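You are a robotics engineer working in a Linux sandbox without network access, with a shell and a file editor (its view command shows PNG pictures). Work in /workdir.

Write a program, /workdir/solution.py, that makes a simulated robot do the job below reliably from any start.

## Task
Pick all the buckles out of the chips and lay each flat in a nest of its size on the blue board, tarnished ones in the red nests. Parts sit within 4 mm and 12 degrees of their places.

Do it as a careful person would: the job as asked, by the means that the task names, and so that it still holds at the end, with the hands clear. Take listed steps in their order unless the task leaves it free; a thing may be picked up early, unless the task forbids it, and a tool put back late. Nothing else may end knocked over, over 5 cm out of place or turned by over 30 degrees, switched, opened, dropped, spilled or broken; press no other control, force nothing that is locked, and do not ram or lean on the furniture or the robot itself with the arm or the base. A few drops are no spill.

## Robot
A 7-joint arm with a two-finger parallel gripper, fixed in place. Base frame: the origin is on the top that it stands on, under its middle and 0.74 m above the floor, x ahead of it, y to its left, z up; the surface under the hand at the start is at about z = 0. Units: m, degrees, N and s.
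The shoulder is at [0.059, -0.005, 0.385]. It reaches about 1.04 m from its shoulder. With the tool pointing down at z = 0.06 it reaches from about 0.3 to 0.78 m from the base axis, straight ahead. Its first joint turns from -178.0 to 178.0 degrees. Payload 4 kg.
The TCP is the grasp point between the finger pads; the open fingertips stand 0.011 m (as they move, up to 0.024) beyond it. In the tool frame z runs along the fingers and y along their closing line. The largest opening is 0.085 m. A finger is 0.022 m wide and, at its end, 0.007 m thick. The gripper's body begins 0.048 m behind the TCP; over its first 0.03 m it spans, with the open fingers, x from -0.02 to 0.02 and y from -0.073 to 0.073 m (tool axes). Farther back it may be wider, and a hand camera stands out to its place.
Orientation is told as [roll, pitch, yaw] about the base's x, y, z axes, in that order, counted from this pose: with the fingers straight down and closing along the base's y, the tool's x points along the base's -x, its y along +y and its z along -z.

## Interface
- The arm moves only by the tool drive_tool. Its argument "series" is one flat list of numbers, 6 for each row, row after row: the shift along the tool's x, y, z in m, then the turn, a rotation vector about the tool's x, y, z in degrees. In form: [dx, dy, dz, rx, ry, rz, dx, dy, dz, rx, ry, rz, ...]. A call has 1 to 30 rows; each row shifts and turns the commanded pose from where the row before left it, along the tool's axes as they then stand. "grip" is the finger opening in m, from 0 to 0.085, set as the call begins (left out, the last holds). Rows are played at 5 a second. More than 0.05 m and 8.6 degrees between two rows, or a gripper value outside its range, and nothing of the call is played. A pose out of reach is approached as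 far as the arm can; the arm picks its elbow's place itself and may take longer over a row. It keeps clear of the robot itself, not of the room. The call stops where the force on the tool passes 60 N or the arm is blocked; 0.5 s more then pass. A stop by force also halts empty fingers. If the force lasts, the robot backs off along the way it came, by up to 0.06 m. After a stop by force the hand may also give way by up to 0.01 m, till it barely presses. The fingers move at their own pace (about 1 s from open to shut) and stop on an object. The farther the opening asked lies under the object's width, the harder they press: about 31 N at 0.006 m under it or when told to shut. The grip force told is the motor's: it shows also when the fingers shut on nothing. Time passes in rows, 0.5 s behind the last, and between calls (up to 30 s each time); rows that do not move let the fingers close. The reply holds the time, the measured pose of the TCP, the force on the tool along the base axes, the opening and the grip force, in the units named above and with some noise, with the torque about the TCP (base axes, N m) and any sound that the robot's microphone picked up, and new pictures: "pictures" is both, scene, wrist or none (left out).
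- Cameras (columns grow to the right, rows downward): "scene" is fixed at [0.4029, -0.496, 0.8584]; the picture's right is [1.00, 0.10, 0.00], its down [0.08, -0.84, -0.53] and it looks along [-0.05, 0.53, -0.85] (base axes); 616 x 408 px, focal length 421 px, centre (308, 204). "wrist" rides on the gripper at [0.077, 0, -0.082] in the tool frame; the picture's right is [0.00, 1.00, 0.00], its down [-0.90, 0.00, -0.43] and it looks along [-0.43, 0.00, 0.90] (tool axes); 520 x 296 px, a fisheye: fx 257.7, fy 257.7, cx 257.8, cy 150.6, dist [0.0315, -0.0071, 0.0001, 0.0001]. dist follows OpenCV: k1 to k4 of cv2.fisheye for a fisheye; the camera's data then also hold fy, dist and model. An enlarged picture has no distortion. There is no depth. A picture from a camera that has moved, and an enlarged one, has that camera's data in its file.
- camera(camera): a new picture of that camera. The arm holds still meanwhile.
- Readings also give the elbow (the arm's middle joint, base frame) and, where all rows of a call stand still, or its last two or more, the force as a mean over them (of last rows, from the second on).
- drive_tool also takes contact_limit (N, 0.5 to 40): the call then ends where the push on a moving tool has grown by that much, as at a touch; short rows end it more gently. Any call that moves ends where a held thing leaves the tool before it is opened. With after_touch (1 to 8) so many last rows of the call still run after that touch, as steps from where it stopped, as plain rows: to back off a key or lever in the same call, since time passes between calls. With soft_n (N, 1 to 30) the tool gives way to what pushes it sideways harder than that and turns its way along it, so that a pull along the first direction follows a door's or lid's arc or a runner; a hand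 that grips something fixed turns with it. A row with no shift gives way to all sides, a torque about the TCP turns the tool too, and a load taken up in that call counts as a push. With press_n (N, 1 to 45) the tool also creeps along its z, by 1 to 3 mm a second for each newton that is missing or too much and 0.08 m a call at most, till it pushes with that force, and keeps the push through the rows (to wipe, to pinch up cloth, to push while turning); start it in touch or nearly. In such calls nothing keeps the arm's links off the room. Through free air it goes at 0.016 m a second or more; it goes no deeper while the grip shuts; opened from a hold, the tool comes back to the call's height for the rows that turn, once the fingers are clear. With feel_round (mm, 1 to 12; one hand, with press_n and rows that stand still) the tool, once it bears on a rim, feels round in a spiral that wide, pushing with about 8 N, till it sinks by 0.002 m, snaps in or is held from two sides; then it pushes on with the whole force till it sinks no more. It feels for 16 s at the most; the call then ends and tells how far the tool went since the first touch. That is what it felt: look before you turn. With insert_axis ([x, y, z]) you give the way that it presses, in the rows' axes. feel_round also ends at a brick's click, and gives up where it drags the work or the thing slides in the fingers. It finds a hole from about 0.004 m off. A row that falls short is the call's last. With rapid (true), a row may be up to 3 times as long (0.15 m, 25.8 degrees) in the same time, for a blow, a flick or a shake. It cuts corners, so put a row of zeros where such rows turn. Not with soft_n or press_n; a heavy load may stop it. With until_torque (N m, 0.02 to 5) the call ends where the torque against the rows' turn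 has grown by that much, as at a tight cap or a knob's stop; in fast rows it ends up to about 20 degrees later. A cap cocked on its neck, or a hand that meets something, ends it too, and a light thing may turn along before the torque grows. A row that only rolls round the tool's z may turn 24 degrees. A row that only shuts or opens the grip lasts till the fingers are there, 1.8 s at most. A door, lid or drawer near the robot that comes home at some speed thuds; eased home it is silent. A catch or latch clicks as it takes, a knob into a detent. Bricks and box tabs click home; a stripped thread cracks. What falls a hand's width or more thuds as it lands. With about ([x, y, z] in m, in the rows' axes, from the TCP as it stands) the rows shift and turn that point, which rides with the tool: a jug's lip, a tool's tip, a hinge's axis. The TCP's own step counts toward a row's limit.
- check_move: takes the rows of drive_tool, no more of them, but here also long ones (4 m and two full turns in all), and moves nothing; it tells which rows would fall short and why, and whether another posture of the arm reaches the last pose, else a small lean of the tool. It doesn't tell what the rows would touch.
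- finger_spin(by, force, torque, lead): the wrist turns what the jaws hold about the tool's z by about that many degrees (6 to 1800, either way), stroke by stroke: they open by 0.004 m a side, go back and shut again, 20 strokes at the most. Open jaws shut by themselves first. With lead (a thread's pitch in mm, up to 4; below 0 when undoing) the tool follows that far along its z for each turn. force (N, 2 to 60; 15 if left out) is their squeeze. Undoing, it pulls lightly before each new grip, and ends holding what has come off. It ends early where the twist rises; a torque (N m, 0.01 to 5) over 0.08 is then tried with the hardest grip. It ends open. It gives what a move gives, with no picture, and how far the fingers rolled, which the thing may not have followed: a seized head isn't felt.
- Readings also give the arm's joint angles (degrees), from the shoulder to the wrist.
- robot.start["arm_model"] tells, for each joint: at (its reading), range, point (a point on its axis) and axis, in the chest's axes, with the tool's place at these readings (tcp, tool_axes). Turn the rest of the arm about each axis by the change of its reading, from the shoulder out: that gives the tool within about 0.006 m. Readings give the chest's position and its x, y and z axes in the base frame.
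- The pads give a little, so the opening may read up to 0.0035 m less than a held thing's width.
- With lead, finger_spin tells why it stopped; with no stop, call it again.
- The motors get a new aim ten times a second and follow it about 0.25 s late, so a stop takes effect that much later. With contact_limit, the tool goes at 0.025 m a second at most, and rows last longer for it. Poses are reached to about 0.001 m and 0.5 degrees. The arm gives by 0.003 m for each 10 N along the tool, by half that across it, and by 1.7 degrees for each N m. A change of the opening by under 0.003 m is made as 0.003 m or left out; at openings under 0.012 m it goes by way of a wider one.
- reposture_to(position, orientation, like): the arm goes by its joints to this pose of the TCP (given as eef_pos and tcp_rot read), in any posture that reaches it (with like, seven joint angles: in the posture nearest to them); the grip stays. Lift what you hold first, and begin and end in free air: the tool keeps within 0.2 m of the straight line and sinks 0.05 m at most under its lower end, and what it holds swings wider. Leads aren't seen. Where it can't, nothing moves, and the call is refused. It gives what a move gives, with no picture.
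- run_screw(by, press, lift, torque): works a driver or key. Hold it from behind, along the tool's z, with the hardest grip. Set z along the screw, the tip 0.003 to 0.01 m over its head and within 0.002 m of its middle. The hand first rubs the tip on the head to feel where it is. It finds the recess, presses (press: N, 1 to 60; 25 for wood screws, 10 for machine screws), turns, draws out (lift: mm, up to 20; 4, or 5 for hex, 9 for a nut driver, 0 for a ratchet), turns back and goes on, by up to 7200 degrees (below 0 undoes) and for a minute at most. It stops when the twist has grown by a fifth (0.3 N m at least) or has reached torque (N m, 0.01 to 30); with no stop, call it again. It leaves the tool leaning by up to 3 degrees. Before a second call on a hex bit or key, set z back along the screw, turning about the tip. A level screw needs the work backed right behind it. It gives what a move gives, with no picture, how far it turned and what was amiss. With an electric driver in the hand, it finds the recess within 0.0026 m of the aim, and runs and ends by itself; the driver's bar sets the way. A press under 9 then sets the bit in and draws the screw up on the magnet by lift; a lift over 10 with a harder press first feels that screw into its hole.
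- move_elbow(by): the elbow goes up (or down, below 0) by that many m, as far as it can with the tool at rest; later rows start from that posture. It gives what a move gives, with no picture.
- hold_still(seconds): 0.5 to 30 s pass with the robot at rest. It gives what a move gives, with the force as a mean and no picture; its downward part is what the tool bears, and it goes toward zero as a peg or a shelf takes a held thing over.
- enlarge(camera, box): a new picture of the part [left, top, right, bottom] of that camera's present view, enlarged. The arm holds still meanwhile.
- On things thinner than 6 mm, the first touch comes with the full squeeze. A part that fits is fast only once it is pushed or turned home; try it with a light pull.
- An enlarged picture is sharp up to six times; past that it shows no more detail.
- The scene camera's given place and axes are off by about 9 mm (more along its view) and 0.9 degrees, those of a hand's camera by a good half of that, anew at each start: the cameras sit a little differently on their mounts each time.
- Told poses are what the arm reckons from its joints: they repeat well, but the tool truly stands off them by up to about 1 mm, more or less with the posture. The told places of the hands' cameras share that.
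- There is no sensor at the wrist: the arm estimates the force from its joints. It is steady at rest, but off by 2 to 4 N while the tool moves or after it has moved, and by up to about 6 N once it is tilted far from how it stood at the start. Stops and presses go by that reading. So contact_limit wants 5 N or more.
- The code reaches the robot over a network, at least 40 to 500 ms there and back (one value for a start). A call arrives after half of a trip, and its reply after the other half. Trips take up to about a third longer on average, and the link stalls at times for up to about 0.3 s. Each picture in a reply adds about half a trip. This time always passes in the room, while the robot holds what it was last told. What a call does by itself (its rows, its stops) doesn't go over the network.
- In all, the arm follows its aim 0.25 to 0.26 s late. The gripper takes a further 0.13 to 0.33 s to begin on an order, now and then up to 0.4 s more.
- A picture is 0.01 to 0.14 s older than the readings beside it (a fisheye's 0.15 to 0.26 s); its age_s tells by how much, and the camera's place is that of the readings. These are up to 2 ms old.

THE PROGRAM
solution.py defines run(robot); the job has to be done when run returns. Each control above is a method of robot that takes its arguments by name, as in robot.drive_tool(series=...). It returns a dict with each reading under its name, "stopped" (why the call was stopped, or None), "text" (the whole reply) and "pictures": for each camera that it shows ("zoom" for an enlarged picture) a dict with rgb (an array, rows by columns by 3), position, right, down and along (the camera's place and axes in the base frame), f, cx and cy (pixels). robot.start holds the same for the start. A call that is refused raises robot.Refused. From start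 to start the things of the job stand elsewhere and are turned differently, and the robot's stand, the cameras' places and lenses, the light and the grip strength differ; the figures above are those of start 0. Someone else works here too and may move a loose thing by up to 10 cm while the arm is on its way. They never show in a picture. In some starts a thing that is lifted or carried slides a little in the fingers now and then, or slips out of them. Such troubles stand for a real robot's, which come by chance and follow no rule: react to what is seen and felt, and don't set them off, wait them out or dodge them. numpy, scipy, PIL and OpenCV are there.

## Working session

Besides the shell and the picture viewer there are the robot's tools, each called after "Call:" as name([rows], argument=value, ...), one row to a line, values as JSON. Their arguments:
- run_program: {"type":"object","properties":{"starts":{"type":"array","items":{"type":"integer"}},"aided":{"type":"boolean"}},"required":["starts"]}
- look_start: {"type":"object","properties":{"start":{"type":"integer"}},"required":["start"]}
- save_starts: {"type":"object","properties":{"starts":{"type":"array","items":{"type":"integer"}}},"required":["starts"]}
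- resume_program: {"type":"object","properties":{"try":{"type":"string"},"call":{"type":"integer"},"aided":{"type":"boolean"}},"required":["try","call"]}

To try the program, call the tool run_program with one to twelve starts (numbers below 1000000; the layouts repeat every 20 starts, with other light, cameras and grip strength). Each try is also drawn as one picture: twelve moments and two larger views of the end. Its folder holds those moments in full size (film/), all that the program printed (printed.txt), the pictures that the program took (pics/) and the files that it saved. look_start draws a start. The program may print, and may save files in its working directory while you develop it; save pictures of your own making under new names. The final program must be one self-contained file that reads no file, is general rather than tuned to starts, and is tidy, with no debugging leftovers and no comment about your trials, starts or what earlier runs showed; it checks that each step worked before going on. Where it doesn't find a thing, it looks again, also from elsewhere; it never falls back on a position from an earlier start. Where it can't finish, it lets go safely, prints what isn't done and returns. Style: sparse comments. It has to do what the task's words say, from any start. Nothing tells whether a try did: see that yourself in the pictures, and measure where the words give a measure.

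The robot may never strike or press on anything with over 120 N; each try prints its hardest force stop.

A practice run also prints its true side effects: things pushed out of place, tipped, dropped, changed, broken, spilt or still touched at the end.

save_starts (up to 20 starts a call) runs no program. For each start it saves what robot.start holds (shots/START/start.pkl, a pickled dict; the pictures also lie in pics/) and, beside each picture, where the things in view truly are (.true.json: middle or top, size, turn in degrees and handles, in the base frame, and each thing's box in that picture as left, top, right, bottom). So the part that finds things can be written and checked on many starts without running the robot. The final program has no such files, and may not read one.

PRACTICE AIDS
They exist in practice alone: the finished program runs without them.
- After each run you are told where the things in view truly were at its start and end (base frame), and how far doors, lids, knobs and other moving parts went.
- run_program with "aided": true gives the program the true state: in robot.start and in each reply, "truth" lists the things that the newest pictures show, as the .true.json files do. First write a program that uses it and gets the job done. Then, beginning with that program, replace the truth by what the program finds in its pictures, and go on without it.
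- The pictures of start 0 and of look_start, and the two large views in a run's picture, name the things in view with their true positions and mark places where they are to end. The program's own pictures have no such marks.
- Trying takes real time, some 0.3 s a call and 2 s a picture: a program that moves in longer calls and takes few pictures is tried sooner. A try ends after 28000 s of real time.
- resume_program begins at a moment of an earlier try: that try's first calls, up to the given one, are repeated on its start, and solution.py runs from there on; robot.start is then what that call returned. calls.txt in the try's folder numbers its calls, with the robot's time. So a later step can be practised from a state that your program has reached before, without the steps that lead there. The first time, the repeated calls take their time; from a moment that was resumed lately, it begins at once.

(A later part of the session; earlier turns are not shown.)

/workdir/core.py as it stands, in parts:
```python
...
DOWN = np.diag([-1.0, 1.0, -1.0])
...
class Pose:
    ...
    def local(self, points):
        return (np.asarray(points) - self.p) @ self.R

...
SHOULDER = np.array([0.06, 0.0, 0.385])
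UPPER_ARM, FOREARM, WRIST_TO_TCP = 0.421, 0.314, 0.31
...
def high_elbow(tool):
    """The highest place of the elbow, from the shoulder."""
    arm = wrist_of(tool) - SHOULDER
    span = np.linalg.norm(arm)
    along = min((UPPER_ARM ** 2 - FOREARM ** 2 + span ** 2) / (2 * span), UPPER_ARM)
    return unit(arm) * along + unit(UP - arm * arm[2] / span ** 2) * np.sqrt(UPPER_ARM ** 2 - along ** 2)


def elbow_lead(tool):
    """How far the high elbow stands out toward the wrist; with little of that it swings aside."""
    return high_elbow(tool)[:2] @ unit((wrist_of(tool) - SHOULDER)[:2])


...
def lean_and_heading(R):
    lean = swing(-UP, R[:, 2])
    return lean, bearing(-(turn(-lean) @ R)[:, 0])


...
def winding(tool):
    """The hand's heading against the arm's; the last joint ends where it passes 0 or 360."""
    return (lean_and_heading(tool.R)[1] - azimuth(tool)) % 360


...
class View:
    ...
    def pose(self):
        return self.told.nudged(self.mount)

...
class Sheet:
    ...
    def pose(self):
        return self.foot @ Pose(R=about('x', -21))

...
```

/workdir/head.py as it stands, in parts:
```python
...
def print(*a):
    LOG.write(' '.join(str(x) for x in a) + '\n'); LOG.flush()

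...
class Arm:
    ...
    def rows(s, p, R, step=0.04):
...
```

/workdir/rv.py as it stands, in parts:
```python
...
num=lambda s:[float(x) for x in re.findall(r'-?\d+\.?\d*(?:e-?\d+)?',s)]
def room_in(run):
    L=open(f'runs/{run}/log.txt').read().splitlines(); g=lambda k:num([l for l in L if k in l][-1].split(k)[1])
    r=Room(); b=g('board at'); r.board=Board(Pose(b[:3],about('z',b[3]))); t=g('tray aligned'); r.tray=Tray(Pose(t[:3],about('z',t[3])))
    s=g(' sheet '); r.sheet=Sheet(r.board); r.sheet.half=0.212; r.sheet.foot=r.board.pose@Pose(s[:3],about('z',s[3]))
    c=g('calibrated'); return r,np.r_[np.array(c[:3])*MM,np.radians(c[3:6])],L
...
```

```bash
cd /workdir; cat src/g_grip.py; cat src/b_robot.py
```

```text
# ---------------------------------------------------------------- grips

FAR_WALL = 0.0332
SHORTFALLS = np.array([0, 5, 8, 11, 14, 23, 26, 29, 36, 40, 44]) * MM


class Grip:
    """Where the hand stands in a frame in which a buckle lies so; a rough grip may miss its widest points a little.

    The fingers close across the heading; their deepest point lies along it from the middle, and sink lower."""

    def __init__(self, size, heading, lean, along, sink, lie=np.eye(3), rough=False):
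        rim, R = SHAPES[size].rim @ lie.T, aimed(heading, lean)
        self.size, self.heading, self.lean, self.along, self.sink, self.rough = size, heading, lean, along, sink, rough
        across = rim @ R[:, 1]
        self.width = np.ptp(across) + 0.25 * MM
        tip = fingertip(self.width)
        deepest = about('z', heading) @ (along, 0, -sink) + R[:, 1] * (across.max() + across.min()) / 2
        self.tool = Pose(deepest - R @ (-PAD * np.clip(lean / 25, -1, 1), 0, tip), R)
        local = self.tool.local(rim)
        depth = np.minimum(PAD - abs(local[:, 0]), tip - local[:, 2])
        slack = 1.2 * MM if rough else 0.2 * MM
        sides = [across > across.max() - slack, across < across.min() + slack]
        self.bite = min(depth[side].max() for side in sides)
        self.span = min((depth[side] > 0.2 * MM).sum() for side in sides) * 0.9 * SHAPES[size].scale

    def fits(self, opening):
        return -1.6 * MM - PLAY * self.rough < opening - self.width < 1.6 * MM

    @property
    def weakness(self):
        return (max(0, 3.5 - self.bite / MM) + 0.25 * max(0, 8 - self.span / MM)
                + (abs(self.along) / SIZES[self.size][1] * 3) ** 2)

    def __repr__(self):  # DEV
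        return f'<grip {"ROUGH " * self.rough}h {self.heading:.0f} lean {self.lean:.0f} along {self.along / MM:.1f} sink {self.sink / MM:.1f} bite {self.bite / MM:.1f} span {self.span / MM:.1f}>'  # DEV


def ways_out(room, tool, openings):
    """Poses through which the hand gets from just above the board into free air, the farthest first."""
    beyond = BASE_PLATE[1, :2] - tool.p[:2]
    for back in (UP, -tool.R[:, 2], unit(-tool.R[:, 2] * (1, 1, 0)), np.eye(3)[beyond.argmin()]):
        for reach in (0.04, 0.025):
            way = [tool.shifted(reach * back + 0.01 * UP), tool.shifted(reach * back), tool.shifted(reach / 3 * back)]
            if all(room.admits(pose, *openings) for pose in way):
                return way[:2]
    return None


def way_down(room, tool, *openings):
    """Poses through which the hand gets from free air to just above this one, or None."""
    if not room.admits(tool, *openings):
        return None
    up = unit(UP - tool.R[:, 1] * tool.R[2, 1])
    way = [tool.shifted(lift * up) for lift in (0.035, 0.02, 0.012, 0.007)]
    if all(room.admits(pose, *openings) for pose in way[:3]):
        return way[:2]
    near = next((pose for pose in way[2:] if room.admits(pose, *openings)), None)
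    out = near and ways_out(room, near, openings)
    return out and [*out, near]


class Placement:
    """How a hand that holds a buckle so brings it to a nest, or short of it where the base plate is in the way."""

    def __init__(self, room, nest, hold, width, short=0.0):
        self.nest, self.short, self.way = nest, short, None
        seated = room.board.pose @ nest.seat @ Pose((0, short, 0)) @ hold.inverse()
        openings = (width, width + PLAY)
        tips = seated(np.vstack([Hand.at(opening).tips for opening in openings]))
        self.clear = max(WALL_TOP - tips[:, 2].min(), WALL_TOP - REST) + 1.2 * MM
        self.drop = max(room.rise(tips), (WALL_TOP - REST) * (short > 0), 0) + 0.4 * MM
        near, release = seated.shifted(self.clear * UP), seated.shifted(self.drop * UP)
        if room.admits(near, width) and room.admits(release, *openings):
            out = ways_out(room, near, openings)
            if out:
                self.way = [*out, near, release]
                tightest = min(room.body_gap(tool, width + PLAY) for tool in self.way)
                self.cost = (self.drop / 0.003 + (short > 0) * 5 + (short > 0.032) * 1 + short / 0.008
                             + max(0, 0.006 - tightest) / MM)


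def best_placement_in(room, nest, hold, width):
    """The cheapest placement, or None. Only small buckles are laid short: they bridge the walls."""
    options = []
    for short in SHORTFALLS if nest.size == 'small' else [0]:
        placement = Placement(room, nest, hold, width, short)
        options += [placement] * bool(placement.way)
        if options and (len(options) == 3 or options[0].cost < 7):
            break
    return min(options, key=lambda option: option.cost, default=None)


def diagonals(size):
    rim = SHAPES[size].upper[:, :2]
    spans = rim[:, None] - rim[None]
    longest = spans.reshape(-1, 2)[np.linalg.norm(spans, axis=2).argmax()]
    return [sign * bearing(longest) + side for sign in (1, -1) for side in (90, -90)]


def table_grips(size):
    """The grips that can be taken of a buckle on the table, the firmest first."""
    half, sink = SIZES[size][1] / 2, SIZES[size][2] / 2
    grips = [Grip(size, heading, lean, along * half, sink) for heading in (90, 270, 0, 180)
             for lean in (0, 35, 40, 44, 47, 50, 54, 58, 62) for along in np.arange(-0.375, 0.55, 0.125)]
    grips += [Grip(size, heading + off, lean, 0, sink) for heading in diagonals(size) for off in (-4, 0, 4)
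              for lean in range(39, 64, 4)]
    return sorted((grip for grip in grips if grip.bite > 1.1 * MM), key=lambda grip: grip.weakness)


def nest_grips(room, nest):
    """The table grips with which a buckle gets to the nest, the best first, with their costs."""
    if nest.grips is None:
        options = []
        for grip in table_grips(nest.size):
            if len(options) > 5 and grip.weakness > min(cost for cost, _ in options) + 1:
                break
            placement = best_placement_in(room, nest, grip.tool.inverse(), grip.width)
            if placement:
                options.append((grip.weakness + placement.cost + max(0, grip.lean - 50) / 10, grip))
        nest.grips = sorted(options, key=lambda option: option[0])[:12]
        note('grips for', nest.kind, (nest.place[:2] / MM).round(), [(round(c, 1), g) for c, g in nest.grips[:1]])  # DEV
    return nest.grips


def square_grips(room, buckle):
    """Grips across a buckle's sides or ends, with the tool's pose, how far it leans more than the buckle, and a cost."""
    frame, (_, length, thickness) = buckle.frame, SIZES[buckle.size]
    for heading in (90, 270, 0, 180):
        down = -frame.R[2] @ about('z', heading)
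        upright = np.degrees(np.arctan2(-down[0], -down[2]))
        for extra, along, sink in itertools.product((0, 15, 30, 45, 60), np.arange(-0.75, 0.8, 0.125), (-1.5, 0, 1, 2.5)):
            grip = Grip(buckle.size, heading, upright + extra, along * length / 2, thickness / 2 + sink * MM)
            tool = frame @ grip.tool
            rise = room.rise(tool(Hand.at(grip.width + PLAY).tips)) if grip.bite > 1.1 * MM else np.inf
            if rise < 1.2 * MM:
                cost = 4 * abs(tool.R[2, 1]) + 1.5 * (heading % 180 == 0) + 0.3 * (heading == 270) + 0.3 * abs(along) + 2 * (sink < 0)
                yield grip, tool.shifted(max(rise - 0.3 * MM, 0) * UP), extra, cost


def rough_grips(room, buckle):
    """The same for grips from any side that close level, as deep as the ground allows or less."""
    level, size = Pose(buckle.pose.p, about('z', buckle.frame.yaw)), buckle.size
    lie = level.R.T @ buckle.pose.R
    depth = 0.5 * MM - (buckle.shape.rim @ lie[2]).min()
    for heading, lean, along in itertools.product(range(0, 360, 15), (0, 25, 45, 62), np.linspace(-0.4, 0.4, 9) * SIZES[size][1]):
        deepest = Grip(size, heading, lean, along, depth, lie, True)
        if deepest.bite > 1.5 * MM:
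            tips = (level @ deepest.tool)(Hand.at(deepest.width + PLAY).tips)
            for rise in np.arange(max(room.rise(tips), 0), depth + 2 * MM, 3 * MM):
                grip = Grip(size, heading, lean, along, depth - rise, lie, True)
                if grip.bite > 1.5 * MM:
                    yield grip, level @ grip.tool, lean, 4


def under_fingers(rows, tool, width):
    """Of rows of x, y, z and a weight, the weights of those that the fingers meet as they come down and close."""
    fingers = [box((-PAD, PAD), s * (width / 2 + np.array([0, 0.011])), (-0.02, fingertip(width))) for s in (-1, 1)]
    return rows[hidden(tool.local(tool.p - 9 * UP), tool.local(rows[:, :3]), fingers), 3]


def landing_risk(room, tool, width):
    met = under_fingers(room.tops, tool, width)
    return met.max(initial=0) + 0.02 * met.sum()


def pick_grips(room, buckle, views, most_risk):
    """The grips for a buckle wherever it lies, the best first, each with the tool's pose."""
    place, options = buckle.pose.p, []
    in_tray = room.tray.holds(place)
    wished = 45 * (buckle.laden and not in_tray)  # a leaning grip can tip a lodged chip out
    grid = floor_grid(place, 0.07, MM, 0.012)
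    chips = 0.25 * in_tray + colour_map(views, 'chip', grid)[0]
    for grip, tool, lean, cost in itertools.chain(square_grips(room, buckle), rough_grips(room, buckle)):
        soles = tool(Hand.at(grip.width + PLAY).soles)
        column, row = ((soles - grid[0, 0])[:, :2] / MM).astype(int).clip(0, len(grid) - 1).T
        wading = (chips[row, column] * np.maximum(CHIP_TOP - soles[:, 2], 0)).mean() / MM
        risk = landing_risk(room, tool, grip.width) + under_fingers(room.snags, tool, grip.width).sum()
        cost += grip.weakness + 0.5 * wading + 12 * risk + abs(lean - wished) / (20 - wished / 3)
        options += [(cost, risk, grip, tool)] * bool(risk + 0.3 * grip.rough < most_risk)
    taken = set()
    for cost, risk, grip, tool in sorted(options, key=lambda option: option[0]):
        if (grip.heading, grip.lean) not in taken and room.admits(tool, grip.width, grip.width + PLAY):
            taken.add((grip.heading, grip.lean))
            note('  option', round(cost, 1), 'risk', round(risk, 2), 'of', len(options))  # DEV
            yield grip, tool


def crowding(room, buckle, shift):
    """How much upright chips and walls hinder a buckle in the tray that is drawn so far, and a grip where it ends."""
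    (width, length, thickness), weights = SIZES[buckle.size], room.tops[:, 3]
    level = Pose(buckle.pose.p, about('z', buckle.frame.yaw)).at_height(TRAY_FLOOR + thickness / 2)
    depths = [((width / 2, length / 2) - abs(level.shifted(share * shift).local(room.tops[:, :3])[:, :2])).min(1)
              for share in np.linspace(0, 1, 5)]
    blocked = (np.max(depths, axis=0) - np.maximum(depths[0], 0.003)).clip(0) * weights
    end, risks = level.shifted(shift), []
    for heading, along in itertools.product((90, 0), np.linspace(-0.3, 0.3, 5) * length):
        grip = Grip(buckle.size, heading, 0, along, thickness / 2)
        tool = end @ grip.tool
        risks.append(min(landing_risk(room, tool, grip.width), 2) + 2 * (room.rise(tool(Hand.at(grip.width + PLAY).soles)) > 0.003))
    overhang, wall = weights[depths[-1] > 0].max(initial=0), room.rise(end(buckle.shape.rim)) > 0.003
    return (np.sort(risks)[:3].mean() + 0.3 * np.mean(risks) + blocked.max(initial=0) / 0.002 + 0.5 * overhang + 4 * wall
            + np.linalg.norm(shift) / 0.05)


def passes_chips(room, first, last):
    return all(landing_risk(room, Pose(place, first.R), -PLAY) < 0.5 for place in np.linspace(first.p, last.p, 4))


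def push_ways(room, thing, shift):
    """Ways on which the shut fingers come down behind a thing and have room to push it so far."""
    ahead, hand, outline = unit(shift), Hand.at(0), thing.outline
    stances = [(turn_by, lean) for lean in (0, 30, 62) for turn_by in (0, 180, 90, -90, 45, -45, 135, -135)
               if not (lean == 30 and abs(turn_by) > 90 or lean == 62 and abs(turn_by) < 90)]
    for turn_by, lean in stances:
        R = aimed(bearing(shift) + turn_by, lean)
        foot = R @ (-PAD * (lean > 0), 0, fingertip(0))
        points = np.vstack([hand.tips, hand.fingers]) @ R.T - foot
        front = (points[points[:, 2] < np.ptp(outline[:, 2]) + MM] @ ahead).max()
        run_up = outline.mean(0) @ ahead - (outline @ ahead).min() + front + 0.003
        first = Pose((outline.mean(0) - run_up * ahead) * (1, 1, 0) - foot, R)
        last = first.shifted(shift + 0.003 * ahead)
        rise = max(room.rise(hand.tips @ R.T + place) for place in np.linspace(first.p, last.p, 10)) + 0.3 * MM
        first, last = first.shifted(rise * UP), last.shifted(rise * UP)
        fits = rise < outline[:, 2].max() - 1.5 * MM and passes_chips(room, first, last) and room.admits(last, 0)
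        way = fits and way_down(room, first, 0)
        if way:
            yield [*way, first, last]


def drag_ways(room, thing, shift):
    """Ways on which the shut fingers come down on a thing, best with a corner that catches in a slot, and draw it so far."""
    frame, tips = about('z', bearing(shift)), Hand.at(0).tips
    spots = [thing.hook, *(thing.pose.p + frame @ (x, y, 0) * MM for x, y in ((0, 0), (5, 0), (10, 0), (5, 7), (5, -7)))]
    stances = [(lean, roll) for roll in (20, -20, 0) for lean in (30, 45, 62)] + [(0, 0)]
    for spot, (lean, roll), turn_by in itertools.product(spots, stances, (0, 45, -45, 90, -90, 180)):
        R = aimed(bearing(shift) + turn_by, lean) @ about('z', roll)
        foot = R @ tips[tips @ R[2] < (tips @ R[2]).min() + 1e-5].mean(0)
        first = Pose(spot - foot, R)
        last = first.shifted(shift)
        if (all(room.rise(first.shifted(s * shift)(tips)) < MM for s in np.linspace(0, 1, 7))
                and passes_chips(room, first, last) and room.admits(last, 0)):
            way = way_down(room, first, 0)
            if way:
                yield [*way, first, last]


def flat_lean(hold):
    """The lean of the hand at which a buckle held so lies level."""
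    return np.degrees(np.arctan2(hold.R[0, 2], -hold.R[2, 2]))


def stroke_for(lying, size):
    """Where a push on a buckle that lies so in a nest's frame meets it and ends, and which way it faces."""
    (width, half, _), yaw = SIZES[size] / 2, np.radians(lying.yaw)
    middle = lying.p[0] - np.clip(0.6 * (lying.p[0] - half * yaw), -1.5 * MM, 1.5 * MM)
    lying = Pose((middle, *lying.p[1:]), lying.R)
    if abs(lying.yaw) > 9 and lying.p[1] < 0.01:  # its front corner is caught beside the nest
        side = -np.sign(yaw)
        corner = lying((0.78 * side * width, 0.88 * half, 0))
        return corner, corner - (0.006 * side, MM, 0), -45 * side
    tail, front = lying((0, half, 0)), lying((0, -0.8 * half, 0))
    contact = tail + (np.clip(half * yaw + 0.5 * front[0], -0.005, 0.005), 0, 0)
    if tail[1] > FAR_WALL + 1.5 * MM:
        depth = max(tail[1] - 0.016, FAR_WALL - 0.5 * MM)
    else:
        depth = tail[1] - 0.0085 if lying.p[1] > 0.0125 else half - 2.5 * MM
    return contact, np.array([contact[0] + np.clip(0.5 * (front[0] - tail[0]), -0.003, 0.003), depth, 0]), 0


def shove_ways(room, start, end, facing):
    """Poses that bring the shut fingertips' leading edge from the start to the end, as near that facing as can be."""
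    ways = []
    for skew, lean in itertools.product(range(-60, 61, 3), (45, 50, 55, 58, 61, 63, 65, 66, 67, 68)):
        R = aimed(room.board.pose.yaw + 90 + skew, lean)
        lead = R @ (0.003 - PAD, 0.0045 * np.clip((skew - facing) / 6, -1, 1), fingertip(0))
        lead[2] = R[2] @ (-PAD, 0, fingertip(0))
        first, last = Pose(start - lead, R), Pose(end - lead, R)
        if room.admits(last, 0) and room.admits(first, 0):
            tightest = min(room.body_gap(pose, 0) for pose in (first, last))
            ways.append((abs(skew - facing) + abs(lean - 60) / 3 + 4 * max(0, 6 - tightest / MM), len(ways), first, last))
    for _, _, first, last in sorted(ways):
        above = first.shifted((OVER_WALL + 0.002 - start[2]) * UP)
        out = ways_out(room, above, (0,))
        if out:
            yield [*out, above, first, last]


def resting(short):
    """How a buckle lies that is so far short of its seat: seated, tipped in, or across the walls."""
    shorts = np.array([2.4, 2.5, 12, 18.5, 19.5, 26, 44]) * MM
    lift, tilt = np.interp(short, shorts, (0, 3.7, 4.2, 5.6, 6, 6, 5)), np.interp(short, shorts, (0, 12, 14, 18, 4, 0, -5))
    return Pose((0, short, lift * MM), about('x', tilt))
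# ---------------------------------------------------------------- the robot's own shape

SHOULDER = np.array([0.06, 0.0, 0.385])
UPPER_ARM, FOREARM, WRIST_TO_TCP = 0.421, 0.314, 0.31
BASE_PLATE = box((-0.08, 0.12), (-0.13, 0.22), (0.0685, 0.10))
BASE_POSTS = [((0.0, 0.0), 0.115, 0.0, 0.07), ((0.06, 0.0), 0.06, 0.1, 0.45),
              ((-0.058, 0.175), 0.034, 0.1, 1.2), ((-0.058, 0.175), 0.045, 0.1, 0.108)]
CAMERA = Pose((0.0768, 0.0, -0.0814), about('y', -25.5) @ about('z', 90))
WIDE_OPEN = 0.085
PAD = 0.011
PLAY, PINCH, SQUEEZE = 0.006, 0.0032, 0.007  # how much wider or narrower than a thing the fingers are asked to be


def fingertip(opening):
    """How far the fingertips stand beyond the TCP."""
    return 0.011 + 0.05715 * (np.sqrt(1 - (opening / 0.1143 - 0.0924) ** 2) - 0.759)


def hand_boxes(opening):
    tip, inner, links = fingertip(opening), opening / 2, 0.052 + opening / 4
    boxes = [box((-PAD, PAD), (s * inner, s * (inner + 0.0075)), (tip - 0.038, tip)) for s in (-1, 1)]
    boxes += [box((-0.0135, 0.0135), (s * inner, s * (inner + 0.02)), (-0.04, tip - 0.036)) for s in (-1, 1)]
    return boxes + [box((-0.0175, 0.0175), (-links, links), (-0.057, -0.036)),
                    box((-0.0195, 0.0195), (-links, links), (-0.10, -0.057)),
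                    box((-0.035, 0.035), (-0.035, 0.035), (-0.16, -0.10)),
                    box((0.058, 0.096), (-0.016, 0.016), (-0.10, -0.066)),
                    box((0.03, 0.08), (-0.05, 0.05), (-0.165, -0.14)),
                    box((-0.052, -0.033), (-0.017, 0.017), (-0.117, -0.08))]


class Hand:
    """The hand and wrist as points with radii, in the tool frame."""
    shapes = {}

    def __init__(self, opening):
        boxes = hand_boxes(opening)
        self.fingers = np.vstack([box_points(b, 0.004) for b in boxes[:2]])
        ends = np.vstack([box_points(b, 1.5 * MM) for b in boxes[:2]])
        self.tips = ends[ends[:, 2] > fingertip(opening) - 0.013]
        self.soles = ends[ends[:, 2] > fingertip(opening) - 1e-6][::3]
        body = np.vstack([box_points(b, 0.008) for b in boxes[2:]])
        wrist = [(0, 0, z) for z in np.arange(-0.19, -0.33, -0.02)]
        self.body = np.vstack([body, wrist])
        self.radii = np.r_[np.zeros(len(body)), np.full(len(wrist), 0.048)]

    @classmethod
    def at(cls, opening):
        key = round(opening / MM)
        if key not in cls.shapes:
            cls.shapes[key] = cls(key * MM)
        return cls.shapes[key]


def wrist_of(tool):
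    return tool.p - WRIST_TO_TCP * tool.R[:, 2]


def high_elbow(tool):
    """The highest place of the elbow, from the shoulder."""
    arm = wrist_of(tool) - SHOULDER
    span = np.linalg.norm(arm)
    along = min((UPPER_ARM ** 2 - FOREARM ** 2 + span ** 2) / (2 * span), UPPER_ARM)
    return unit(arm) * along + unit(UP - arm * arm[2] / span ** 2) * np.sqrt(UPPER_ARM ** 2 - along ** 2)


def elbow_lead(tool):
    """How far the high elbow stands out toward the wrist; with little of that it swings aside."""
    return high_elbow(tool)[:2] @ unit((wrist_of(tool) - SHOULDER)[:2])


def within_reach(tool):
    """Whether the arm gets there without folding its wrist too far or tipping back over its shoulder."""
    arm = wrist_of(tool) - SHOULDER
    return (0.256 < np.linalg.norm(arm) < 0.715 and np.hypot(*arm[:2]) > 0.17 and elbow_lead(tool) > 0.06
            and unit(arm - high_elbow(tool)) @ tool.R[:, 2] > np.cos(np.radians(108)))


def base_gap(points):
    gap = box_gap(points, BASE_PLATE)
    for centre, radius, bottom, top in BASE_POSTS:
        beside = np.linalg.norm(points[:, :2] - centre, axis=1) - radius
        gap = np.minimum(gap, np.maximum.reduce([beside, bottom - points[:, 2], points[:, 2] - top]))
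    return gap


def lean_and_heading(R):
    lean = swing(-UP, R[:, 2])
    return lean, bearing(-(turn(-lean) @ R)[:, 0])


def azimuth(tool):
    return bearing(wrist_of(tool) - SHOULDER)


def winding(tool):
    """The hand's heading against the arm's; the last joint ends where it passes 0 or 360."""
    return (lean_and_heading(tool.R)[1] - azimuth(tool)) % 360


def between(a, b, step, degrees, twist=None):
    """Evenly spaced poses from a to b, the heading changing by twist on the way."""
    (lean_a, heading_a), (lean_b, heading_b) = lean_and_heading(a.R), lean_and_heading(b.R)
    if twist is None:
        twist = wrap(heading_b - heading_a)
    angle = np.hypot(twist, np.degrees(np.linalg.norm(lean_b - lean_a))) * 1.05
    count = max(1, int(np.ceil(max(np.linalg.norm(b.p - a.p) / step, angle / degrees))))
    return [Pose(a.p + s * (b.p - a.p), turn(lean_a + s * (lean_b - lean_a)) @ aimed(heading_a + s * twist))
            for s in np.arange(1, count + 1) / count]


def way_between(a, b, step=0.035, degrees=8):
    """The poses from one stop to another, each given as a pose and its winding."""
    return between(a[0], b[0], step, degrees, b[1] - a[1] + wrap(azimuth(b[0]) - azimuth(a[0])))


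def stops_between(a, b, count, spread, random):
    """Stops drawn round the way from a to b, the smallest detours first."""
    leans, stops = [lean_and_heading(stop[0].R)[0] for stop in (a, b)], []
    for share in random.uniform(-0.3, 1.3, count):
        along, leaning, wound = np.clip(share + random.normal(0, (0, 0.3, 0.3)), 0, 1)
        place = a[0].p + along * (b[0].p - a[0].p) + spread * (random.normal(size=3) + 0.7 * UP)
        lean = turn((leans[0] + leaning * (leans[1] - leans[0])) * min(random.uniform(0, 1.5), 1))
        wound = a[1] + wound * (b[1] - a[1])
        stops.append((Pose(place, lean @ aimed(wound + azimuth(Pose(place, lean @ DOWN)))), wound))
    return sorted(stops, key=lambda stop: effort(a, stop) + effort(stop, b))


def effort(a, b):
    return np.linalg.norm(np.r_[a[0].p - b[0].p, 0.3 * (a[0].R[:, 2] - b[0].R[:, 2]), (a[1] - b[1]) / 500])


def short_steps(a, b):
    """Poses up to b, none farther from the one before than a row may go."""
    step = a.inverse() @ b
    by = np.r_[step.p, turn_vector(step.R)]
    count = 1 + int(max(np.linalg.norm(by[:3]) / 0.049, np.degrees(np.linalg.norm(by[3:])) / 8.5))
    return [a.nudged(by * (i + 1) / count) for i in range(count)]


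def rows_along(start, path):
    steps = [a.inverse() @ b for a, b in zip([start] + path, path)]
    return [[float(x) for x in np.r_[s.p, np.degrees(turn_vector(s.R))]] for s in steps]
```

```bash
cd /workdir; cat src/d_kit.py; cat t73.py
```

```text
# ---------------------------------------------------------------- board and tray

SIZES = {'small': np.array([28.0, 33.0, 4.0]) * MM, 'medium': np.array([35.0, 41.3, 5.0]) * MM,
         'large': np.array([45.0, 53.1, 6.0]) * MM}
BOARD_HALF = np.array([0.1495, 0.129])
BOARD_TOP, SEAT, REST, WALL_TOP = 0.0114, 0.0163, 0.018, 0.0242
OVER_WALL = WALL_TOP + 0.7 * MM
BOARD_FITTINGS = [box((-0.06, 0.06), (-0.132, -0.127), (0, 0.013))] + [
    box((s * 0.135, s * 0.15), (t * 0.114, t * 0.129), (0.01, 0.017)) for s in (-1, 1) for t in (-1, 1)]
BOARD_BULK = [box(*np.outer(BOARD_HALF, (-1, 1)), (0, BOARD_TOP)), box((-0.129, 0.129), (-0.118, 0), (0, WALL_TOP)),
              box((-0.137, 0.137), (-0.012, 0.12), (0, WALL_TOP))]
NEST_PITCH = 0.0722
NEST_ROWS = [('small', -0.09395), ('small', -0.04197), ('medium', 0.01615), ('large', 0.0865)]
RELIEF_CELLS = 1240
BOARD_CONTRAST = 0.02
TRAY_HALF, TRAY_RIM, TRAY_FLOOR, CHIP_TOP = np.array([0.1825, 0.139]), 0.036, 0.004, 0.018


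class Nest:
    def __init__(self, size, x, y, red):
        self.size, self.red = size, red
        self.place = np.array([x, y, 0.0])
        self.seat = Pose(self.place + (REST + SIZES[size][2] / 2) * UP)
        self.kind = 'tarnished' if red else size
        self.buckle, self.tries, self.grips = None, 0, None
        width, length, _ = SIZES[size] / 2
        outer, end, gap, pad = width + 4.37 * MM, length + 4.45 * MM, 0.55 * length, width - 3.25 * MM
        self.half = np.array([outer, end])
        top, stub, wall, bevel = 2.15 * MM, 3.76 * MM, 3.47 * MM, WALL_TOP - 3.3 * MM
        self.boxes = [box((-pad, pad), (-length, length), (0, SEAT))]
        lines = []
        for s in (-1, 1):
            self.boxes += [box((-outer, outer), (s * end, s * (end - top)), (0, WALL_TOP)),
                           box((-outer, outer), (s * end, s * (end - wall)), (0, bevel))]
            for y, z, half in ((end, WALL_TOP, outer), (end - top, WALL_TOP, pad), (end, BOARD_TOP, outer),
                               (end - wall, SEAT, pad)):
                lines.append(((-0.9 * half, s * y, z), (0.9 * half, s * y, z), 8))
            lines.append(((s * pad, -gap, SEAT), (s * pad, gap, SEAT), 8))
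            for t in (-1, 1):
                self.boxes += [box((t * outer, t * (outer - top)), (s * gap, s * end), (0, WALL_TOP)),
                               box((t * outer, t * (outer - stub)), (s * gap, s * end), (0, bevel))]
                for x, z in ((outer, WALL_TOP), (outer - top, WALL_TOP), (outer - stub, BOARD_TOP), (outer, BOARD_TOP)):
                    lines.append(((t * x, s * (gap + MM), z), (t * x, s * (end - 4.5 * MM), z), 4))
                lines.append(((t * (outer - 0.6 * MM), s * gap, WALL_TOP), (t * (outer - 1.4 * MM), s * gap, WALL_TOP), 2))
        self.boxes = [b + self.place for b in self.boxes]
        self.points = np.vstack([np.linspace(a, b, n) for a, b, n in lines]) + self.place
        self.tangents = np.vstack([[unit(np.subtract(b, a))] * n for a, b, n in lines])


class Board:
    """The board's x runs along its rows of nests, its y from the small nests to the large."""

    def __init__(self, pose):
        self.pose = pose
        self.nests = [Nest(size, (column - 1.5) * NEST_PITCH, y, row == 0 and column >= 2)
                      for row, (size, y) in enumerate(NEST_ROWS) for column in range(4)]
        self.relief = np.zeros((RELIEF_CELLS, RELIEF_CELLS), np.float32)
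        for corners in BOARD_BULK[:1] + [b for n in self.nests for b in n.boxes]:
            (x0, y0), (x1, y1) = self.cells(corners + [[-0.4 * MM], [0.4 * MM]])
            self.relief[x0:x1 + 1, y0:y1 + 1] = np.maximum(self.relief[x0:x1 + 1, y0:y1 + 1], corners[1, 2])

    @staticmethod
    def cells(local):
        return np.clip(local[:, :2] / (0.25 * MM) + RELIEF_CELLS / 2, 0, RELIEF_CELLS - 1).astype(int)

    def height(self, points):
        return self.relief[tuple(self.cells(self.pose.local(points)).T)]

    @classmethod
    def find(cls, views):
        grid = floor_grid((0.2, 0), 0.7, 0.005, SEAT)
        blue, seen = colour_map(views, 'blue', grid)
        red = colour_map(views, 'red', grid)[0]
        red_nests = [n for n in cls(Pose()).nests if n.red]

        def pattern(x, y):
            beyond = np.maximum(abs(x) - BOARD_HALF[0], abs(y) - BOARD_HALF[1])
            nests = sum((abs(x - n.place[0]) < n.half[0]) & (abs(y - n.place[1]) < n.half[1]) for n in red_nests)
            return (beyond < 0) * (1.0 - nests) - 2.0 * ((beyond > 0) & (beyond < 0.02)), 8.0 * nests

        score, pose = best_placement(grid, [(blue - 0.3) * seen / 0.7, red], pattern, 0.23)
        note('board', round(score, 2), pose.p.round(3), round(pose.yaw))  # DEV
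        return cls(pose) if score > 0.3 else None

    def edges(self, view, nests, pose=None):
        """The points and tangents of those nests that the picture shows, in the board's frame."""
        pose = pose or self.pose
        eye, points, tangents = pose.local(view.pose.p), [], []
        for nest in nests:
            near = [n for n in self.nests if apart(n.place, nest.place) < 0.071]
            seen = ~hidden(eye, nest.points, [b for n in near for b in n.boxes])
            points.append(nest.points[seen])
            tangents.append(nest.tangents[seen])
        points, tangents = np.vstack(points), np.vstack(tangents)
        plain = cv2.erode(view.colour('board'), np.ones((5, 5)))
        seen = view.shows(pose(points)) & (view.sample(plain, view.project(pose(points))) > 0.9)
        return points[seen], tangents[seen]

    def align(self, view, nests, reach):
        """The shift along the board that lays these nests best on the picture's edges, or None."""
        points, tangents = self.edges(view, nests)
        if len(points) < 40:
            return None
        shifts = floor_grid((0, 0), reach, max(reach / 35, 0.25 * MM), 0).reshape(-1, 3)
        _, normals = view.outline(self.pose(points), tangents @ self.pose.R.T)
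        strength = view.edge_strength(view.project(self.pose(points + shifts[:, None])), normals)
        return shifts[(strength ** 2 / (strength ** 2 + BOARD_CONTRAST ** 2)).mean(1).argmax()]

    def refine(self, view, nests, pose, spread, reaches):
        points, tangents = self.edges(view, nests, pose)
        camera = view.pose

        def model(x):
            moved = pose.nudged(x)
            return [(view, camera, moved(points), tangents @ moved.R.T)]

        return pose.nudged(fit_edges(model, np.zeros(6), spread, reaches, BOARD_CONTRAST))

    def seen_in(self, view, point):
        """The board's pose as this picture shows it near the point."""
        nests = [n for n in self.nests if apart(self.pose(n.place), point) < 0.1]
        return self.refine(view, nests, self.pose, [0.7 * MM, 0.7 * MM, 0.4 * MM, 1e-4, 1e-4, 0.002],
                           np.array([0.8, 0.6, 0.5]) * MM)

    def sighting(self, view, reach):
        """Points of the board and where the picture shows them, or None."""
        shifts = [(nest.place + SEAT * UP, self.align(view, [nest], reach)) for nest in self.nests]
        shifts = [(place, shift) for place, shift in shifts if shift is not None]
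        if len(shifts) < 4:
            return None
        places, shifts = map(np.array, zip(*shifts))
        pixels = view.project(self.pose(places + shifts))
        spread = np.array([0.02, 0.02, 0.01, 0.01, 0.01, 0.04])
        fit = least_squares(lambda x: np.r_[(view.project(self.pose.nudged(x)(places)) - pixels).ravel(), x / spread],
                            np.r_[np.median(shifts, axis=0), 0, 0, 0], x_scale=spread, loss='soft_l1')
        pose = self.refine(view, self.nests, self.pose.nudged(fit.x), spread, np.array([1.5, 1, 1, 0.7, 0.7]) * MM)
        points, tangents = self.edges(view, self.nests, pose)
        support = edge_support(view, pose(points), tangents @ pose.R.T, BOARD_CONTRAST).mean()
        note('  board view', len(places), len(points), support.round(2), pose.p.round(4), round(pose.yaw, 2), round(pose.tilt, 2))  # DEV
        return (view, points[::5], view.project(pose(points[::5]))) if support > 0.45 else None

    def calibrate(self, views, mount):
        """Fits the board's pose and the camera's mount to pictures from several sides."""
        for reach in (0.024, 0.005):
            sightings = [s for s in (self.sighting(view, reach) for view in views) if s]
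            if len(sightings) < 3:
                return False

            def misses(x):
                pose = self.pose.nudged([x[6], x[7], 0, 0, 0, x[8]])
                return [(view.project(pose(points), view.told.nudged(x)) - pixels) / view.f
                        * np.linalg.norm(pose(points.mean(0)) - view.told.p) for view, points, pixels in sightings]

            def residuals(x):
                return np.concatenate([np.r_[m.mean(0) / (0.5 * MM), (m - m.mean(0)).ravel() / (0.1 * MM * len(m) ** 0.5)]
                                       for m in misses(x)] + [x[:3] / 0.004, x[3:6] / 0.006])

            x = least_squares(residuals, np.r_[mount, 0, 0, 0], x_scale=0.01).x
            worst = max(np.linalg.norm(m, axis=1).mean() for m in misses(x))
            note('calibrated', (x[:3] / MM).round(2), np.degrees(x[3:6]).round(2), 'miss', [(np.linalg.norm(m, axis=1).mean() / MM).round(2) for m in misses(x)])  # DEV
            mount[:] = x[:6]
            self.pose = self.pose.nudged([x[6], x[7], 0, 0, 0, x[8]])
        note('board at', self.pose.p.round(4), round(self.pose.yaw, 2))  # DEV
        return worst < 1.5 * MM


class Tray:
    """The tray's x runs along its length, its y away from the robot."""

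    def __init__(self, pose):
        self.pose = pose if pose.R[:, 1] @ pose.p > 0 else pose @ Pose(R=about('z', 180))

    @classmethod
    def find(cls, views):
        grid = floor_grid((0.3, 0), 0.65, 0.004, 0.01)
        chips, seen = colour_map(views, 'chip', grid)
        chips += colour_map(views, 'red', grid)[0]
        heap = np.minimum(cv2.GaussianBlur(cv2.morphologyEx(chips, cv2.MORPH_CLOSE, np.ones((7, 7))), (0, 0), 1) / 0.2, 1)

        def pattern(x, y):
            beyond = np.maximum(abs(x) - TRAY_HALF[0], abs(y) - TRAY_HALF[1])
            return [1.0 * (beyond < -0.01) - 2.0 * ((beyond > 0.005) & (beyond < 0.035))]

        score, pose = best_placement(grid, [(heap - 0.3) * seen / 0.7], pattern, 0.28)
        note('tray', round(score, 2), pose.p.round(3), round(pose.yaw))  # DEV
        return cls(pose) if score > 0.3 else None

    def align(self, views, steps):
        points, normals = rounded(TRAY_HALF[0], -TRAY_HALF[1], TRAY_HALF[1], 0.012, 0.012, 0.01)
        points, normals = np.c_[points, np.full(len(points), TRAY_RIM)], np.c_[normals, np.zeros(len(points))]
        for step in steps:
            tries = [self.pose.nudged(np.array([x, y, 0, 0, 0, 4 * yaw]) * step)
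                     for x, y, yaw in itertools.product(range(-3, 4), range(-3, 4), range(-2, 3))]
            self.pose = best_outline(tries, points, -step * normals, views, 'grey')
        note('tray aligned', self.pose.p.round(4), round(self.pose.yaw, 1))  # DEV

    def gains(self, views):
        """The factors on red, green and blue that make the tray's floor grey."""
        floor = self.pose(floor_grid((0, 0), 0.11, 0.002, 0.005).reshape(-1, 3))
        colours = np.vstack([view.sample(view.rgb, view.project(floor[view.shows(floor)])) for view in views])
        high, low = colours.max(1), colours.min(1)
        grey = colours[(low > 0.75 * high) & (low > 40) & (high < 235)]
        return np.median(grey.mean(1, keepdims=True) / grey, axis=0) if len(grey) > 100 else np.ones(3)

    def holds(self, point, margin=0.0):
        return (np.abs(self.pose.local(point)[..., :2]) < TRAY_HALF - margin).all(-1)


class Sheet:
    """The leaning card behind the board; its frame lies at the middle of its lower edge, z up its face."""

    def __init__(self, board):
        self.foot = board.pose @ Pose((0.14, 0.168, 0))
        self.half = 0.33

    @property
    def pose(self):
        return self.foot @ Pose(R=about('x', -21))

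    def align(self, views):
        self.half = 0.212
        lean = about('x', -21)
        lower = [((x, 0, 0), (0, 0, 1)) for x in np.linspace(-0.2, 0.2, 40)]
        sides = [((s * self.half, 0, z), (-s, 0, 0)) for s in (-1, 1) for z in np.linspace(0.01, 0.16, 20)]
        points, inward = (np.array(part) @ lean.T for part in zip(*lower, *sides))
        for step, count in ((0.005, 22), (0.002, 5)):
            tries = [self.foot.nudged(np.array([x, y, 0, 0, 0, 5 * yaw]) * step)
                     for x, y, yaw in itertools.product(range(-count, count + 1), range(-5, 6), range(-3, 4))]
            self.foot = best_outline(tries, points, 0.9 * step * inward, views, 'white')

    def gap(self, points):
        x, y, z = self.pose.local(points).T
        outside = np.array([abs(x) - self.half, -y, z - 0.305]) - 0.002
        return np.linalg.norm(np.maximum(outside, 0), axis=0) + np.minimum(outside.max(0), 0)


class Room:
    """What is known of the things that the hand has to keep clear of."""

    def __init__(self):
        self.board = self.tray = self.sheet = None
        self.tops = np.zeros((0, 4))  # x, y, z and a weight, on the upright chips and other buckles round the one in hand
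        self.snags = np.zeros((0, 4))  # the same where a finger may have been stopped

    def ground(self, points):
        """The height of the table, tray or board under the points."""
        tray = np.where(self.tray.holds(points, 0.011), TRAY_FLOOR, TRAY_RIM * self.tray.holds(points, -0.002))
        return np.maximum(tray, self.board.height(points))

    def rise(self, points):
        """How far the points have to rise to be above the ground."""
        return (self.ground(points) - points[:, 2]).max()

    def is_open(self, place):
        """Whether bare table lies all round the place."""
        return base_gap(place[None])[0] > 0.07 and not self.ground(floor_grid(place, 0.036, 0.006, 0).reshape(-1, 3)).any()

    def hindrance(self, place, shift):
        """How much stands in the way of a thing that is drawn so far, and round the place where it ends."""
        end = place + shift
        path = np.vstack([floor_grid(point, 0.012, 0.004, 0).reshape(-1, 3) for point in np.linspace(place, end, 4)[1:]])
        around = floor_grid(end, 0.045, 0.006, 0).reshape(-1, 3)
        leeway = np.r_[base_gap(np.array([end, (*end[:2], BASE_PLATE[:, 2].mean())])), self.sheet.gap(end[None])]
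        return (12 * np.maximum(self.ground(path) - place[2], 0).mean() + 3 * self.ground(around).mean()
                - 0.6 * np.minimum(leeway, 0.13).sum())

    def gap(self, points):
        gap = np.minimum(base_gap(points), points[:, 2])
        if self.tray:
            beyond = (np.abs(self.tray.pose.local(points)[:, :2]) - TRAY_HALF).max(1)
            gap = np.minimum.reduce([gap, np.maximum(np.abs(beyond + 0.004) - 0.004, points[:, 2] - TRAY_RIM),
                                     np.maximum(beyond, points[:, 2] - CHIP_TOP - 0.008)])
        if self.board:
            local = self.board.pose.local(points)
            gap = np.minimum.reduce([gap, *(box_gap(local, corners) for corners in BOARD_BULK),
                                     box_gap(abs(local), BOARD_FITTINGS[-1]),
                                     self.sheet.gap(points), 0.355 - local[:, 1], local[:, 0] + 0.35])
        return gap

    def body_gap(self, tool, opening):
        """The room round all of the hand but the fingers, which only have to keep off the robot."""
        hand = Hand.at(opening)
        return min((self.gap(tool(hand.body)) - hand.radii).min(), base_gap(tool(hand.fingers)).min())

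    def clearance(self, tool, opening, load=np.zeros((0, 3))):
        return min(self.body_gap(tool, opening), self.gap(tool(np.vstack([Hand.at(opening).fingers, load]))).min())

    def admits(self, tool, *openings):
        return within_reach(tool) and all(self.body_gap(tool, opening) > 2.2 * MM for opening in openings)


from rv import *
import sys
am=pickle.load(open('shots/0/start.pkl','rb'))
def elbow(q):
    a,b=np.radians(q[0]),np.radians(q[1]); return SHOULDER+UPPER_ARM*np.array([np.sin(b)*np.cos(a),np.sin(b)*np.sin(a),np.cos(b)])
print(elbow(am['joint angles']),am['elbow'])
for run in sorted(glob.glob('runs/02[56]_*')):
    run=run[5:]; r,mount,L=room_in(run); rows=[]; ctx=''
    for l in L:
        if 'HANDLE' in l or 'CLEAR' in l or 'survey' in l: ctx=l.split()[1][0]
        if ' by nest' in l: ctx='n'
        if '    at [' in l:
            n=num(l.split(' at ')[1]); q=num(l.split(' q ')[1])[:7]; e=r.board.pose.local(elbow(q))
            rows.append((round(e[0]+0.35,3),int(l.split()[0]),ctx,round(n[2],2),'B'*('blocked' in l)))
    rows.sort(); g=np.array([x[0] for x in rows])
    print(run[4:],round(r.board.pose.p[0],2),[(g<t).sum() for t in (0.08,0.12,0.16,0.2)],' '.join(f'{a}{b}/{c}z{z}' for a,t,c,z,b in rows[:7]), 'low:',min([x[0] for x in rows if x[3]<0.12]))
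```

```bash
cd /workdir; cat > t74.py <<'EOF'
from rv import *
import sys
def elbow(q):
    a,b=np.radians(q[0]),np.radians(q[1]); return SHOULDER+UPPER_ARM*np.array([np.sin(b)*np.cos(a),np.sin(b)*np.sin(a),np.cos(b)])
for run in sys.argv[1:]:
    r,mount,L=room_in(run); rows=[]
    for l in L:
        if '    at [' in l:
            n=num(l.split(' at ')[1]); q=num(l.split(' q ')[1])[:7]; e=r.board.pose.local(elbow(q))
            R=Rotation.from_euler('xyz',n[3:6],degrees=True).as_matrix()@DOWN; tool=Pose(n[:3],R)
            hi=r.board.pose.local(SHOULDER+high_elbow(tool))
            rows.append((e[0]+0.35,f"{l.split()[0]} at {r.board.pose.local(tool.p).round(2)} lean {np.degrees(np.linalg.norm(lean_and_heading(R)[0])):.0f} wind {winding(tool):.0f} q {[int(x) for x in q]} gap {e[0]+0.35:.2f} hi {hi[0]+0.35:.2f} sag {hi[2]-e[2]:.2f} lead {elbow_lead(tool):.2f} {'BLOCK'*('blocked' in l)}"))
        elif '    elbow' in l:
            q=num(l.split('[')[1])[:7]; e=r.board.pose.local(elbow(q)); rows.append((1,f"   lift {l.split()[2]} to {l.split()[4]} gap {e[0]+0.35:.2f}"))
    last=-10;n=0
    for i,(g,s) in enumerate(rows):
        if g<0.075 and i>last+4 and n<2:
            print('--',run); print('\n'.join(x[1] for x in rows[i-3:i+3])); last=i;n+=1
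EOF
python3 t74.py 026_start310 026_start301 026_start303 026_start308 025_start279
```

```text
-- 026_start310
1197 at [0.22 0.02 0.06] lean 16 wind 110 q [1, 48, -5, 137, 7, -20, -76] gap 0.57 hi 0.56 sag 0.00 lead 0.31 
1199 at [0.22 0.01 0.07] lean 16 wind 110 q [0, 45, -5, 139, 7, -20, -76] gap 0.57 hi 0.55 sag -0.00 lead 0.30 
1201 at [0.22 0.01 0.07] lean 16 wind 110 q [0, 45, -5, 139, 7, -20, -76] gap 0.57 hi 0.55 sag -0.00 lead 0.30 
1205 at [0.24 0.03 0.06] lean 62 wind 66 q [90, 94, 60, 110, -27, 36, -97] gap 0.06 hi 0.33 sag 0.17 lead 0.40 
   lift 0.17 to 0.006 gap 0.27
1213 at [0.24 0.03 0.06] lean 62 wind 66 q [63, 73, 20, 109, 50, 46, -167] gap 0.23 hi 0.33 sag 0.01 lead 0.40 
-- 026_start310
2132 at [-0.06 -0.04  0.1 ] lean 45 wind 234 q [46, 56, 12, 112, -30, 61, 84] gap 0.35 hi 0.40 sag 0.00 lead 0.35 
2135 at [-0.06 -0.06  0.1 ] lean 48 wind 158 q [48, 60, 30, 120, -49, 70, 30] gap 0.34 hi 0.47 sag 0.03 lead 0.35 
2136 at [-0.06 -0.06  0.1 ] lean 49 wind 145 q [49, 61, 33, 121, -52, 72, 20] gap 0.33 hi 0.47 sag 0.03 lead 0.35 
2141 at [-0.11 -0.    0.24] lean 15 wind 58 q [137, 49, 90, 125, -39, 61, -66] gap 0.04 hi 0.27 sag 0.12 lead 0.14 
   lift 0.126 to 0.091 gap 0.07
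2147 at [0.02 0.02 0.24] lean 15 wind 55 q [109, 45, 86, 124, -35, 59, -74] gap 0.09 hi 0.33 sag 0.10 lead 0.14 
-- 026_start301
666 at [0.25 0.03 0.06] lean 2 wind 122 q [16, 47, 13, 120, -42, 16, -17] gap 0.51 hi 0.55 sag 0.00 lead 0.31 
667 at [0.24 0.03 0.07] lean 2 wind 122 q [17, 45, 16, 120, -41, 19, -19] gap 0.50 hi 0.54 sag 0.00 lead 0.29 
668 at [0.24 0.03 0.07] lean 2 wind 122 q [17, 45, 16, 120, -41, 19, -19] gap 0.50 hi 0.54 sag 0.00 lead 0.29 
672 at [0.24 0.04 0.06] lean 62 wind 76 q [99, 101, 64, 120, -55, 26, -68] gap 0.02 hi 0.31 sag 0.21 lead 0.40 
   lift 0.216 to 0.047 gap 0.14
682 at [0.24 0.04 0.06] lean 62 wind 76 q [80, 80, 37, 119, 50, 24, -167] gap 0.12 hi 0.31 sag 0.06 lead 0.40 
-- 026_start301
2243 at [-0.11 -0.08  0.12] lean 24 wind 157 q [50, 41, -18, 127, 2, 35, -28] gap 0.33 hi 0.28 sag 0.01 lead 0.27 
2249 at [-0.11 -0.01  0.24] lean 16 wind 61 q [82, 18, -2, 124, 19, 47, -133] gap 0.28 hi 0.28 sag -0.00 lead 0.13 
2253 at [0.02 0.02 0.24] lean 15 wind 58 q [64, 18, 10, 124, 14, 47, -131] gap 0.32 hi 0.33 sag -0.00 lead 0.13 
2262 at [-0.24 -0.1   0.23] lean 5 wind 14 q [155, 47, 88, 124, -47, 68, -108] gap 0.07 hi 0.24 sag 0.11 lead 0.14 
   lift 0.116 to 0.054 gap 0.13
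2267 at [-0.23  0.18  0.23] lean 6 wind 39 q [108, 53, 64, 85, -43, 74, -105] gap 0.06 hi 0.22 sag 0.07 lead 0.27 
-- 026_start303
776 at [0.25 0.04 0.06] lean 0 wind 123 q [43, 48, -6, 114, 14, 18, -70] gap 0.55 hi 0.53 sag 0.00 lead 0.31 
778 at [0.25 0.04 0.07] lean 0 wind 123 q [43, 46, -7, 114, 14, 20, -69] gap 0.55 hi 0.53 sag 0.00 lead 0.30 
780 at [0.25 0.04 0.07] lean 0 wind 123 q [43, 46, -7, 114, 14, 20, -69] gap 0.55 hi 0.53 sag 0.00 lead 0.30 
785 at [0.24 0.04 0.06] lean 62 wind 80 q [130, 90, 52, 119, -3, 13, -115] gap 0.05 hi 0.32 sag 0.13 lead 0.40 
   lift 0.136 to 0.062 gap 0.12
794 at [0.24 0.04 0.06] lean 62 wind 80 q [122, 82, 41, 119, 49, 19, -164] gap 0.10 hi 0.32 sag 0.07 lead 0.40 
-- 026_start303
4231 at [ 0.02 -0.01  0.13] lean 47 wind 169 q [87, 59, 32, 103, -31, 78, 21] gap 0.34 hi 0.46 sag 0.03 lead 0.34 
4231 at [ 0.03 -0.01  0.13] lean 49 wind 166 q [85, 61, 33, 100, -31, 82, 17] gap 0.36 hi 0.48 sag 0.03 lead 0.35 
4237 at [ 0.07 -0.1   0.13] lean 50 wind 151 q [52, 60, 41, 124, -48, 75, 28] gap 0.55 hi 0.63 sag 0.05 lead 0.33 
4243 at [-0.05  0.    0.21] lean 6 wind 55 q [150, 52, 93, 132, -54, 72, -56] gap 0.04 hi 0.32 sag 0.14 lead 0.14 BLOCK
   lift 0.147 to 0.092 gap 0.09
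4246 at [-0.08  0.02  0.22] lean 9 wind 44 q [156, 47, 84, 124, -45, 65, -80] gap 0.04 hi 0.29 sag 0.10 lead 0.16 BLOCK
-- 026_start308
2178 at [-0.09 -0.05  0.1 ] lean 48 wind 290 q [45, 59, -7, 104, -11, 63, 118] gap 0.36 hi 0.33 sag 0.00 lead 0.36 
2181 at [-0.07 -0.05  0.12] lean 46 wind 217 q [45, 53, 13, 115, -35, 62, 70] gap 0.36 hi 0.41 sag 0.00 lead 0.33 
2183 at [-0.06 -0.06  0.1 ] lean 50 wind 145 q [47, 60, 30, 121, -51, 70, 19] gap 0.34 hi 0.48 sag 0.02 lead 0.35 
2188 at [-0.11 -0.    0.24] lean 16 wind 57 q [138, 49, 91, 125, -39, 62, -66] gap 0.04 hi 0.27 sag 0.12 lead 0.14 
   lift 0.128 to 0.093 gap 0.07
2194 at [0.02 0.02 0.24] lean 15 wind 55 q [109, 44, 84, 124, -34, 58, -75] gap 0.09 hi 0.33 sag 0.09 lead 0.14 
-- 026_start308
   lift 0.099 to 0.036 gap 0.18
2202 at [-0.24 -0.09  0.23] lean 6 wind 10 q [154, 45, 84, 124, -46, 65, -115] gap 0.08 hi 0.24 sag 0.10 lead 0.14 
   lift 0.101 to 0.053 gap 0.13
2208 at [-0.23  0.18  0.23] lean 5 wind 35 q [107, 53, 63, 85, -43, 74, -110] gap 0.06 hi 0.22 sag 0.07 lead 0.27 
   lift 0.072 to 0.005 gap 0.18
2215 at [ 0.09 -0.09  0.22] lean 19 wind 42 q [67, 21, 38, 134, -1, 44, -130] gap 0.30 hi 0.38 sag 0.01 lead 0.13 
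-- 025_start279
1554 at [0.23 0.04 0.06] lean 0 wind 123 q [6, 47, -6, 120, 17, 14, -73] gap 0.55 hi 0.53 sag 0.00 lead 0.31 
1556 at [0.23 0.04 0.07] lean 0 wind 123 q [5, 45, -6, 120, 16, 16, -72] gap 0.55 hi 0.53 sag 0.00 lead 0.29 
1557 at [0.23 0.04 0.07] lean 0 wind 123 q [5, 45, -6, 120, 16, 16, -73] gap 0.55 hi 0.53 sag 0.00 lead 0.29 
1561 at [0.24 0.04 0.06] lean 62 wind 80 q [92, 91, 51, 122, -4, 10, -115] gap 0.05 hi 0.30 sag 0.13 lead 0.40 
   lift 0.134 to 0.087 gap 0.08
1568 at [0.24 0.04 0.06] lean 62 wind 80 q [87, 86, 44, 122, 43, 13, -161] gap 0.08 hi 0.30 sag 0.09 lead 0.40 
-- 025_start279
2209 at [-0.11 -0.05  0.1 ] lean 49 wind 283 q [53, 59, -4, 100, -11, 68, 111] gap 0.31 hi 0.29 sag -0.00 lead 0.36 
2212 at [-0.1  -0.05  0.12] lean 40 wind 198 q [68, 51, 21, 113, -31, 63, 48] gap 0.23 hi 0.31 sag 0.01 lead 0.32 
2215 at [-0.09 -0.06  0.12] lean 35 wind 151 q [72, 50, 33, 122, -44, 60, 17] gap 0.21 hi 0.34 sag 0.02 lead 0.30 
2223 at [-0.11 -0.01  0.24] lean 16 wind 57 q [138, 49, 91, 125, -39, 61, -67] gap 0.04 hi 0.27 sag 0.12 lead 0.14 
   lift 0.126 to 0.089 gap 0.08
2230 at [0.02 0.02 0.24] lean 15 wind 55 q [110, 44, 85, 124, -35, 58, -74] gap 0.09 hi 0.33 sag 0.09 lead 0.14 
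```

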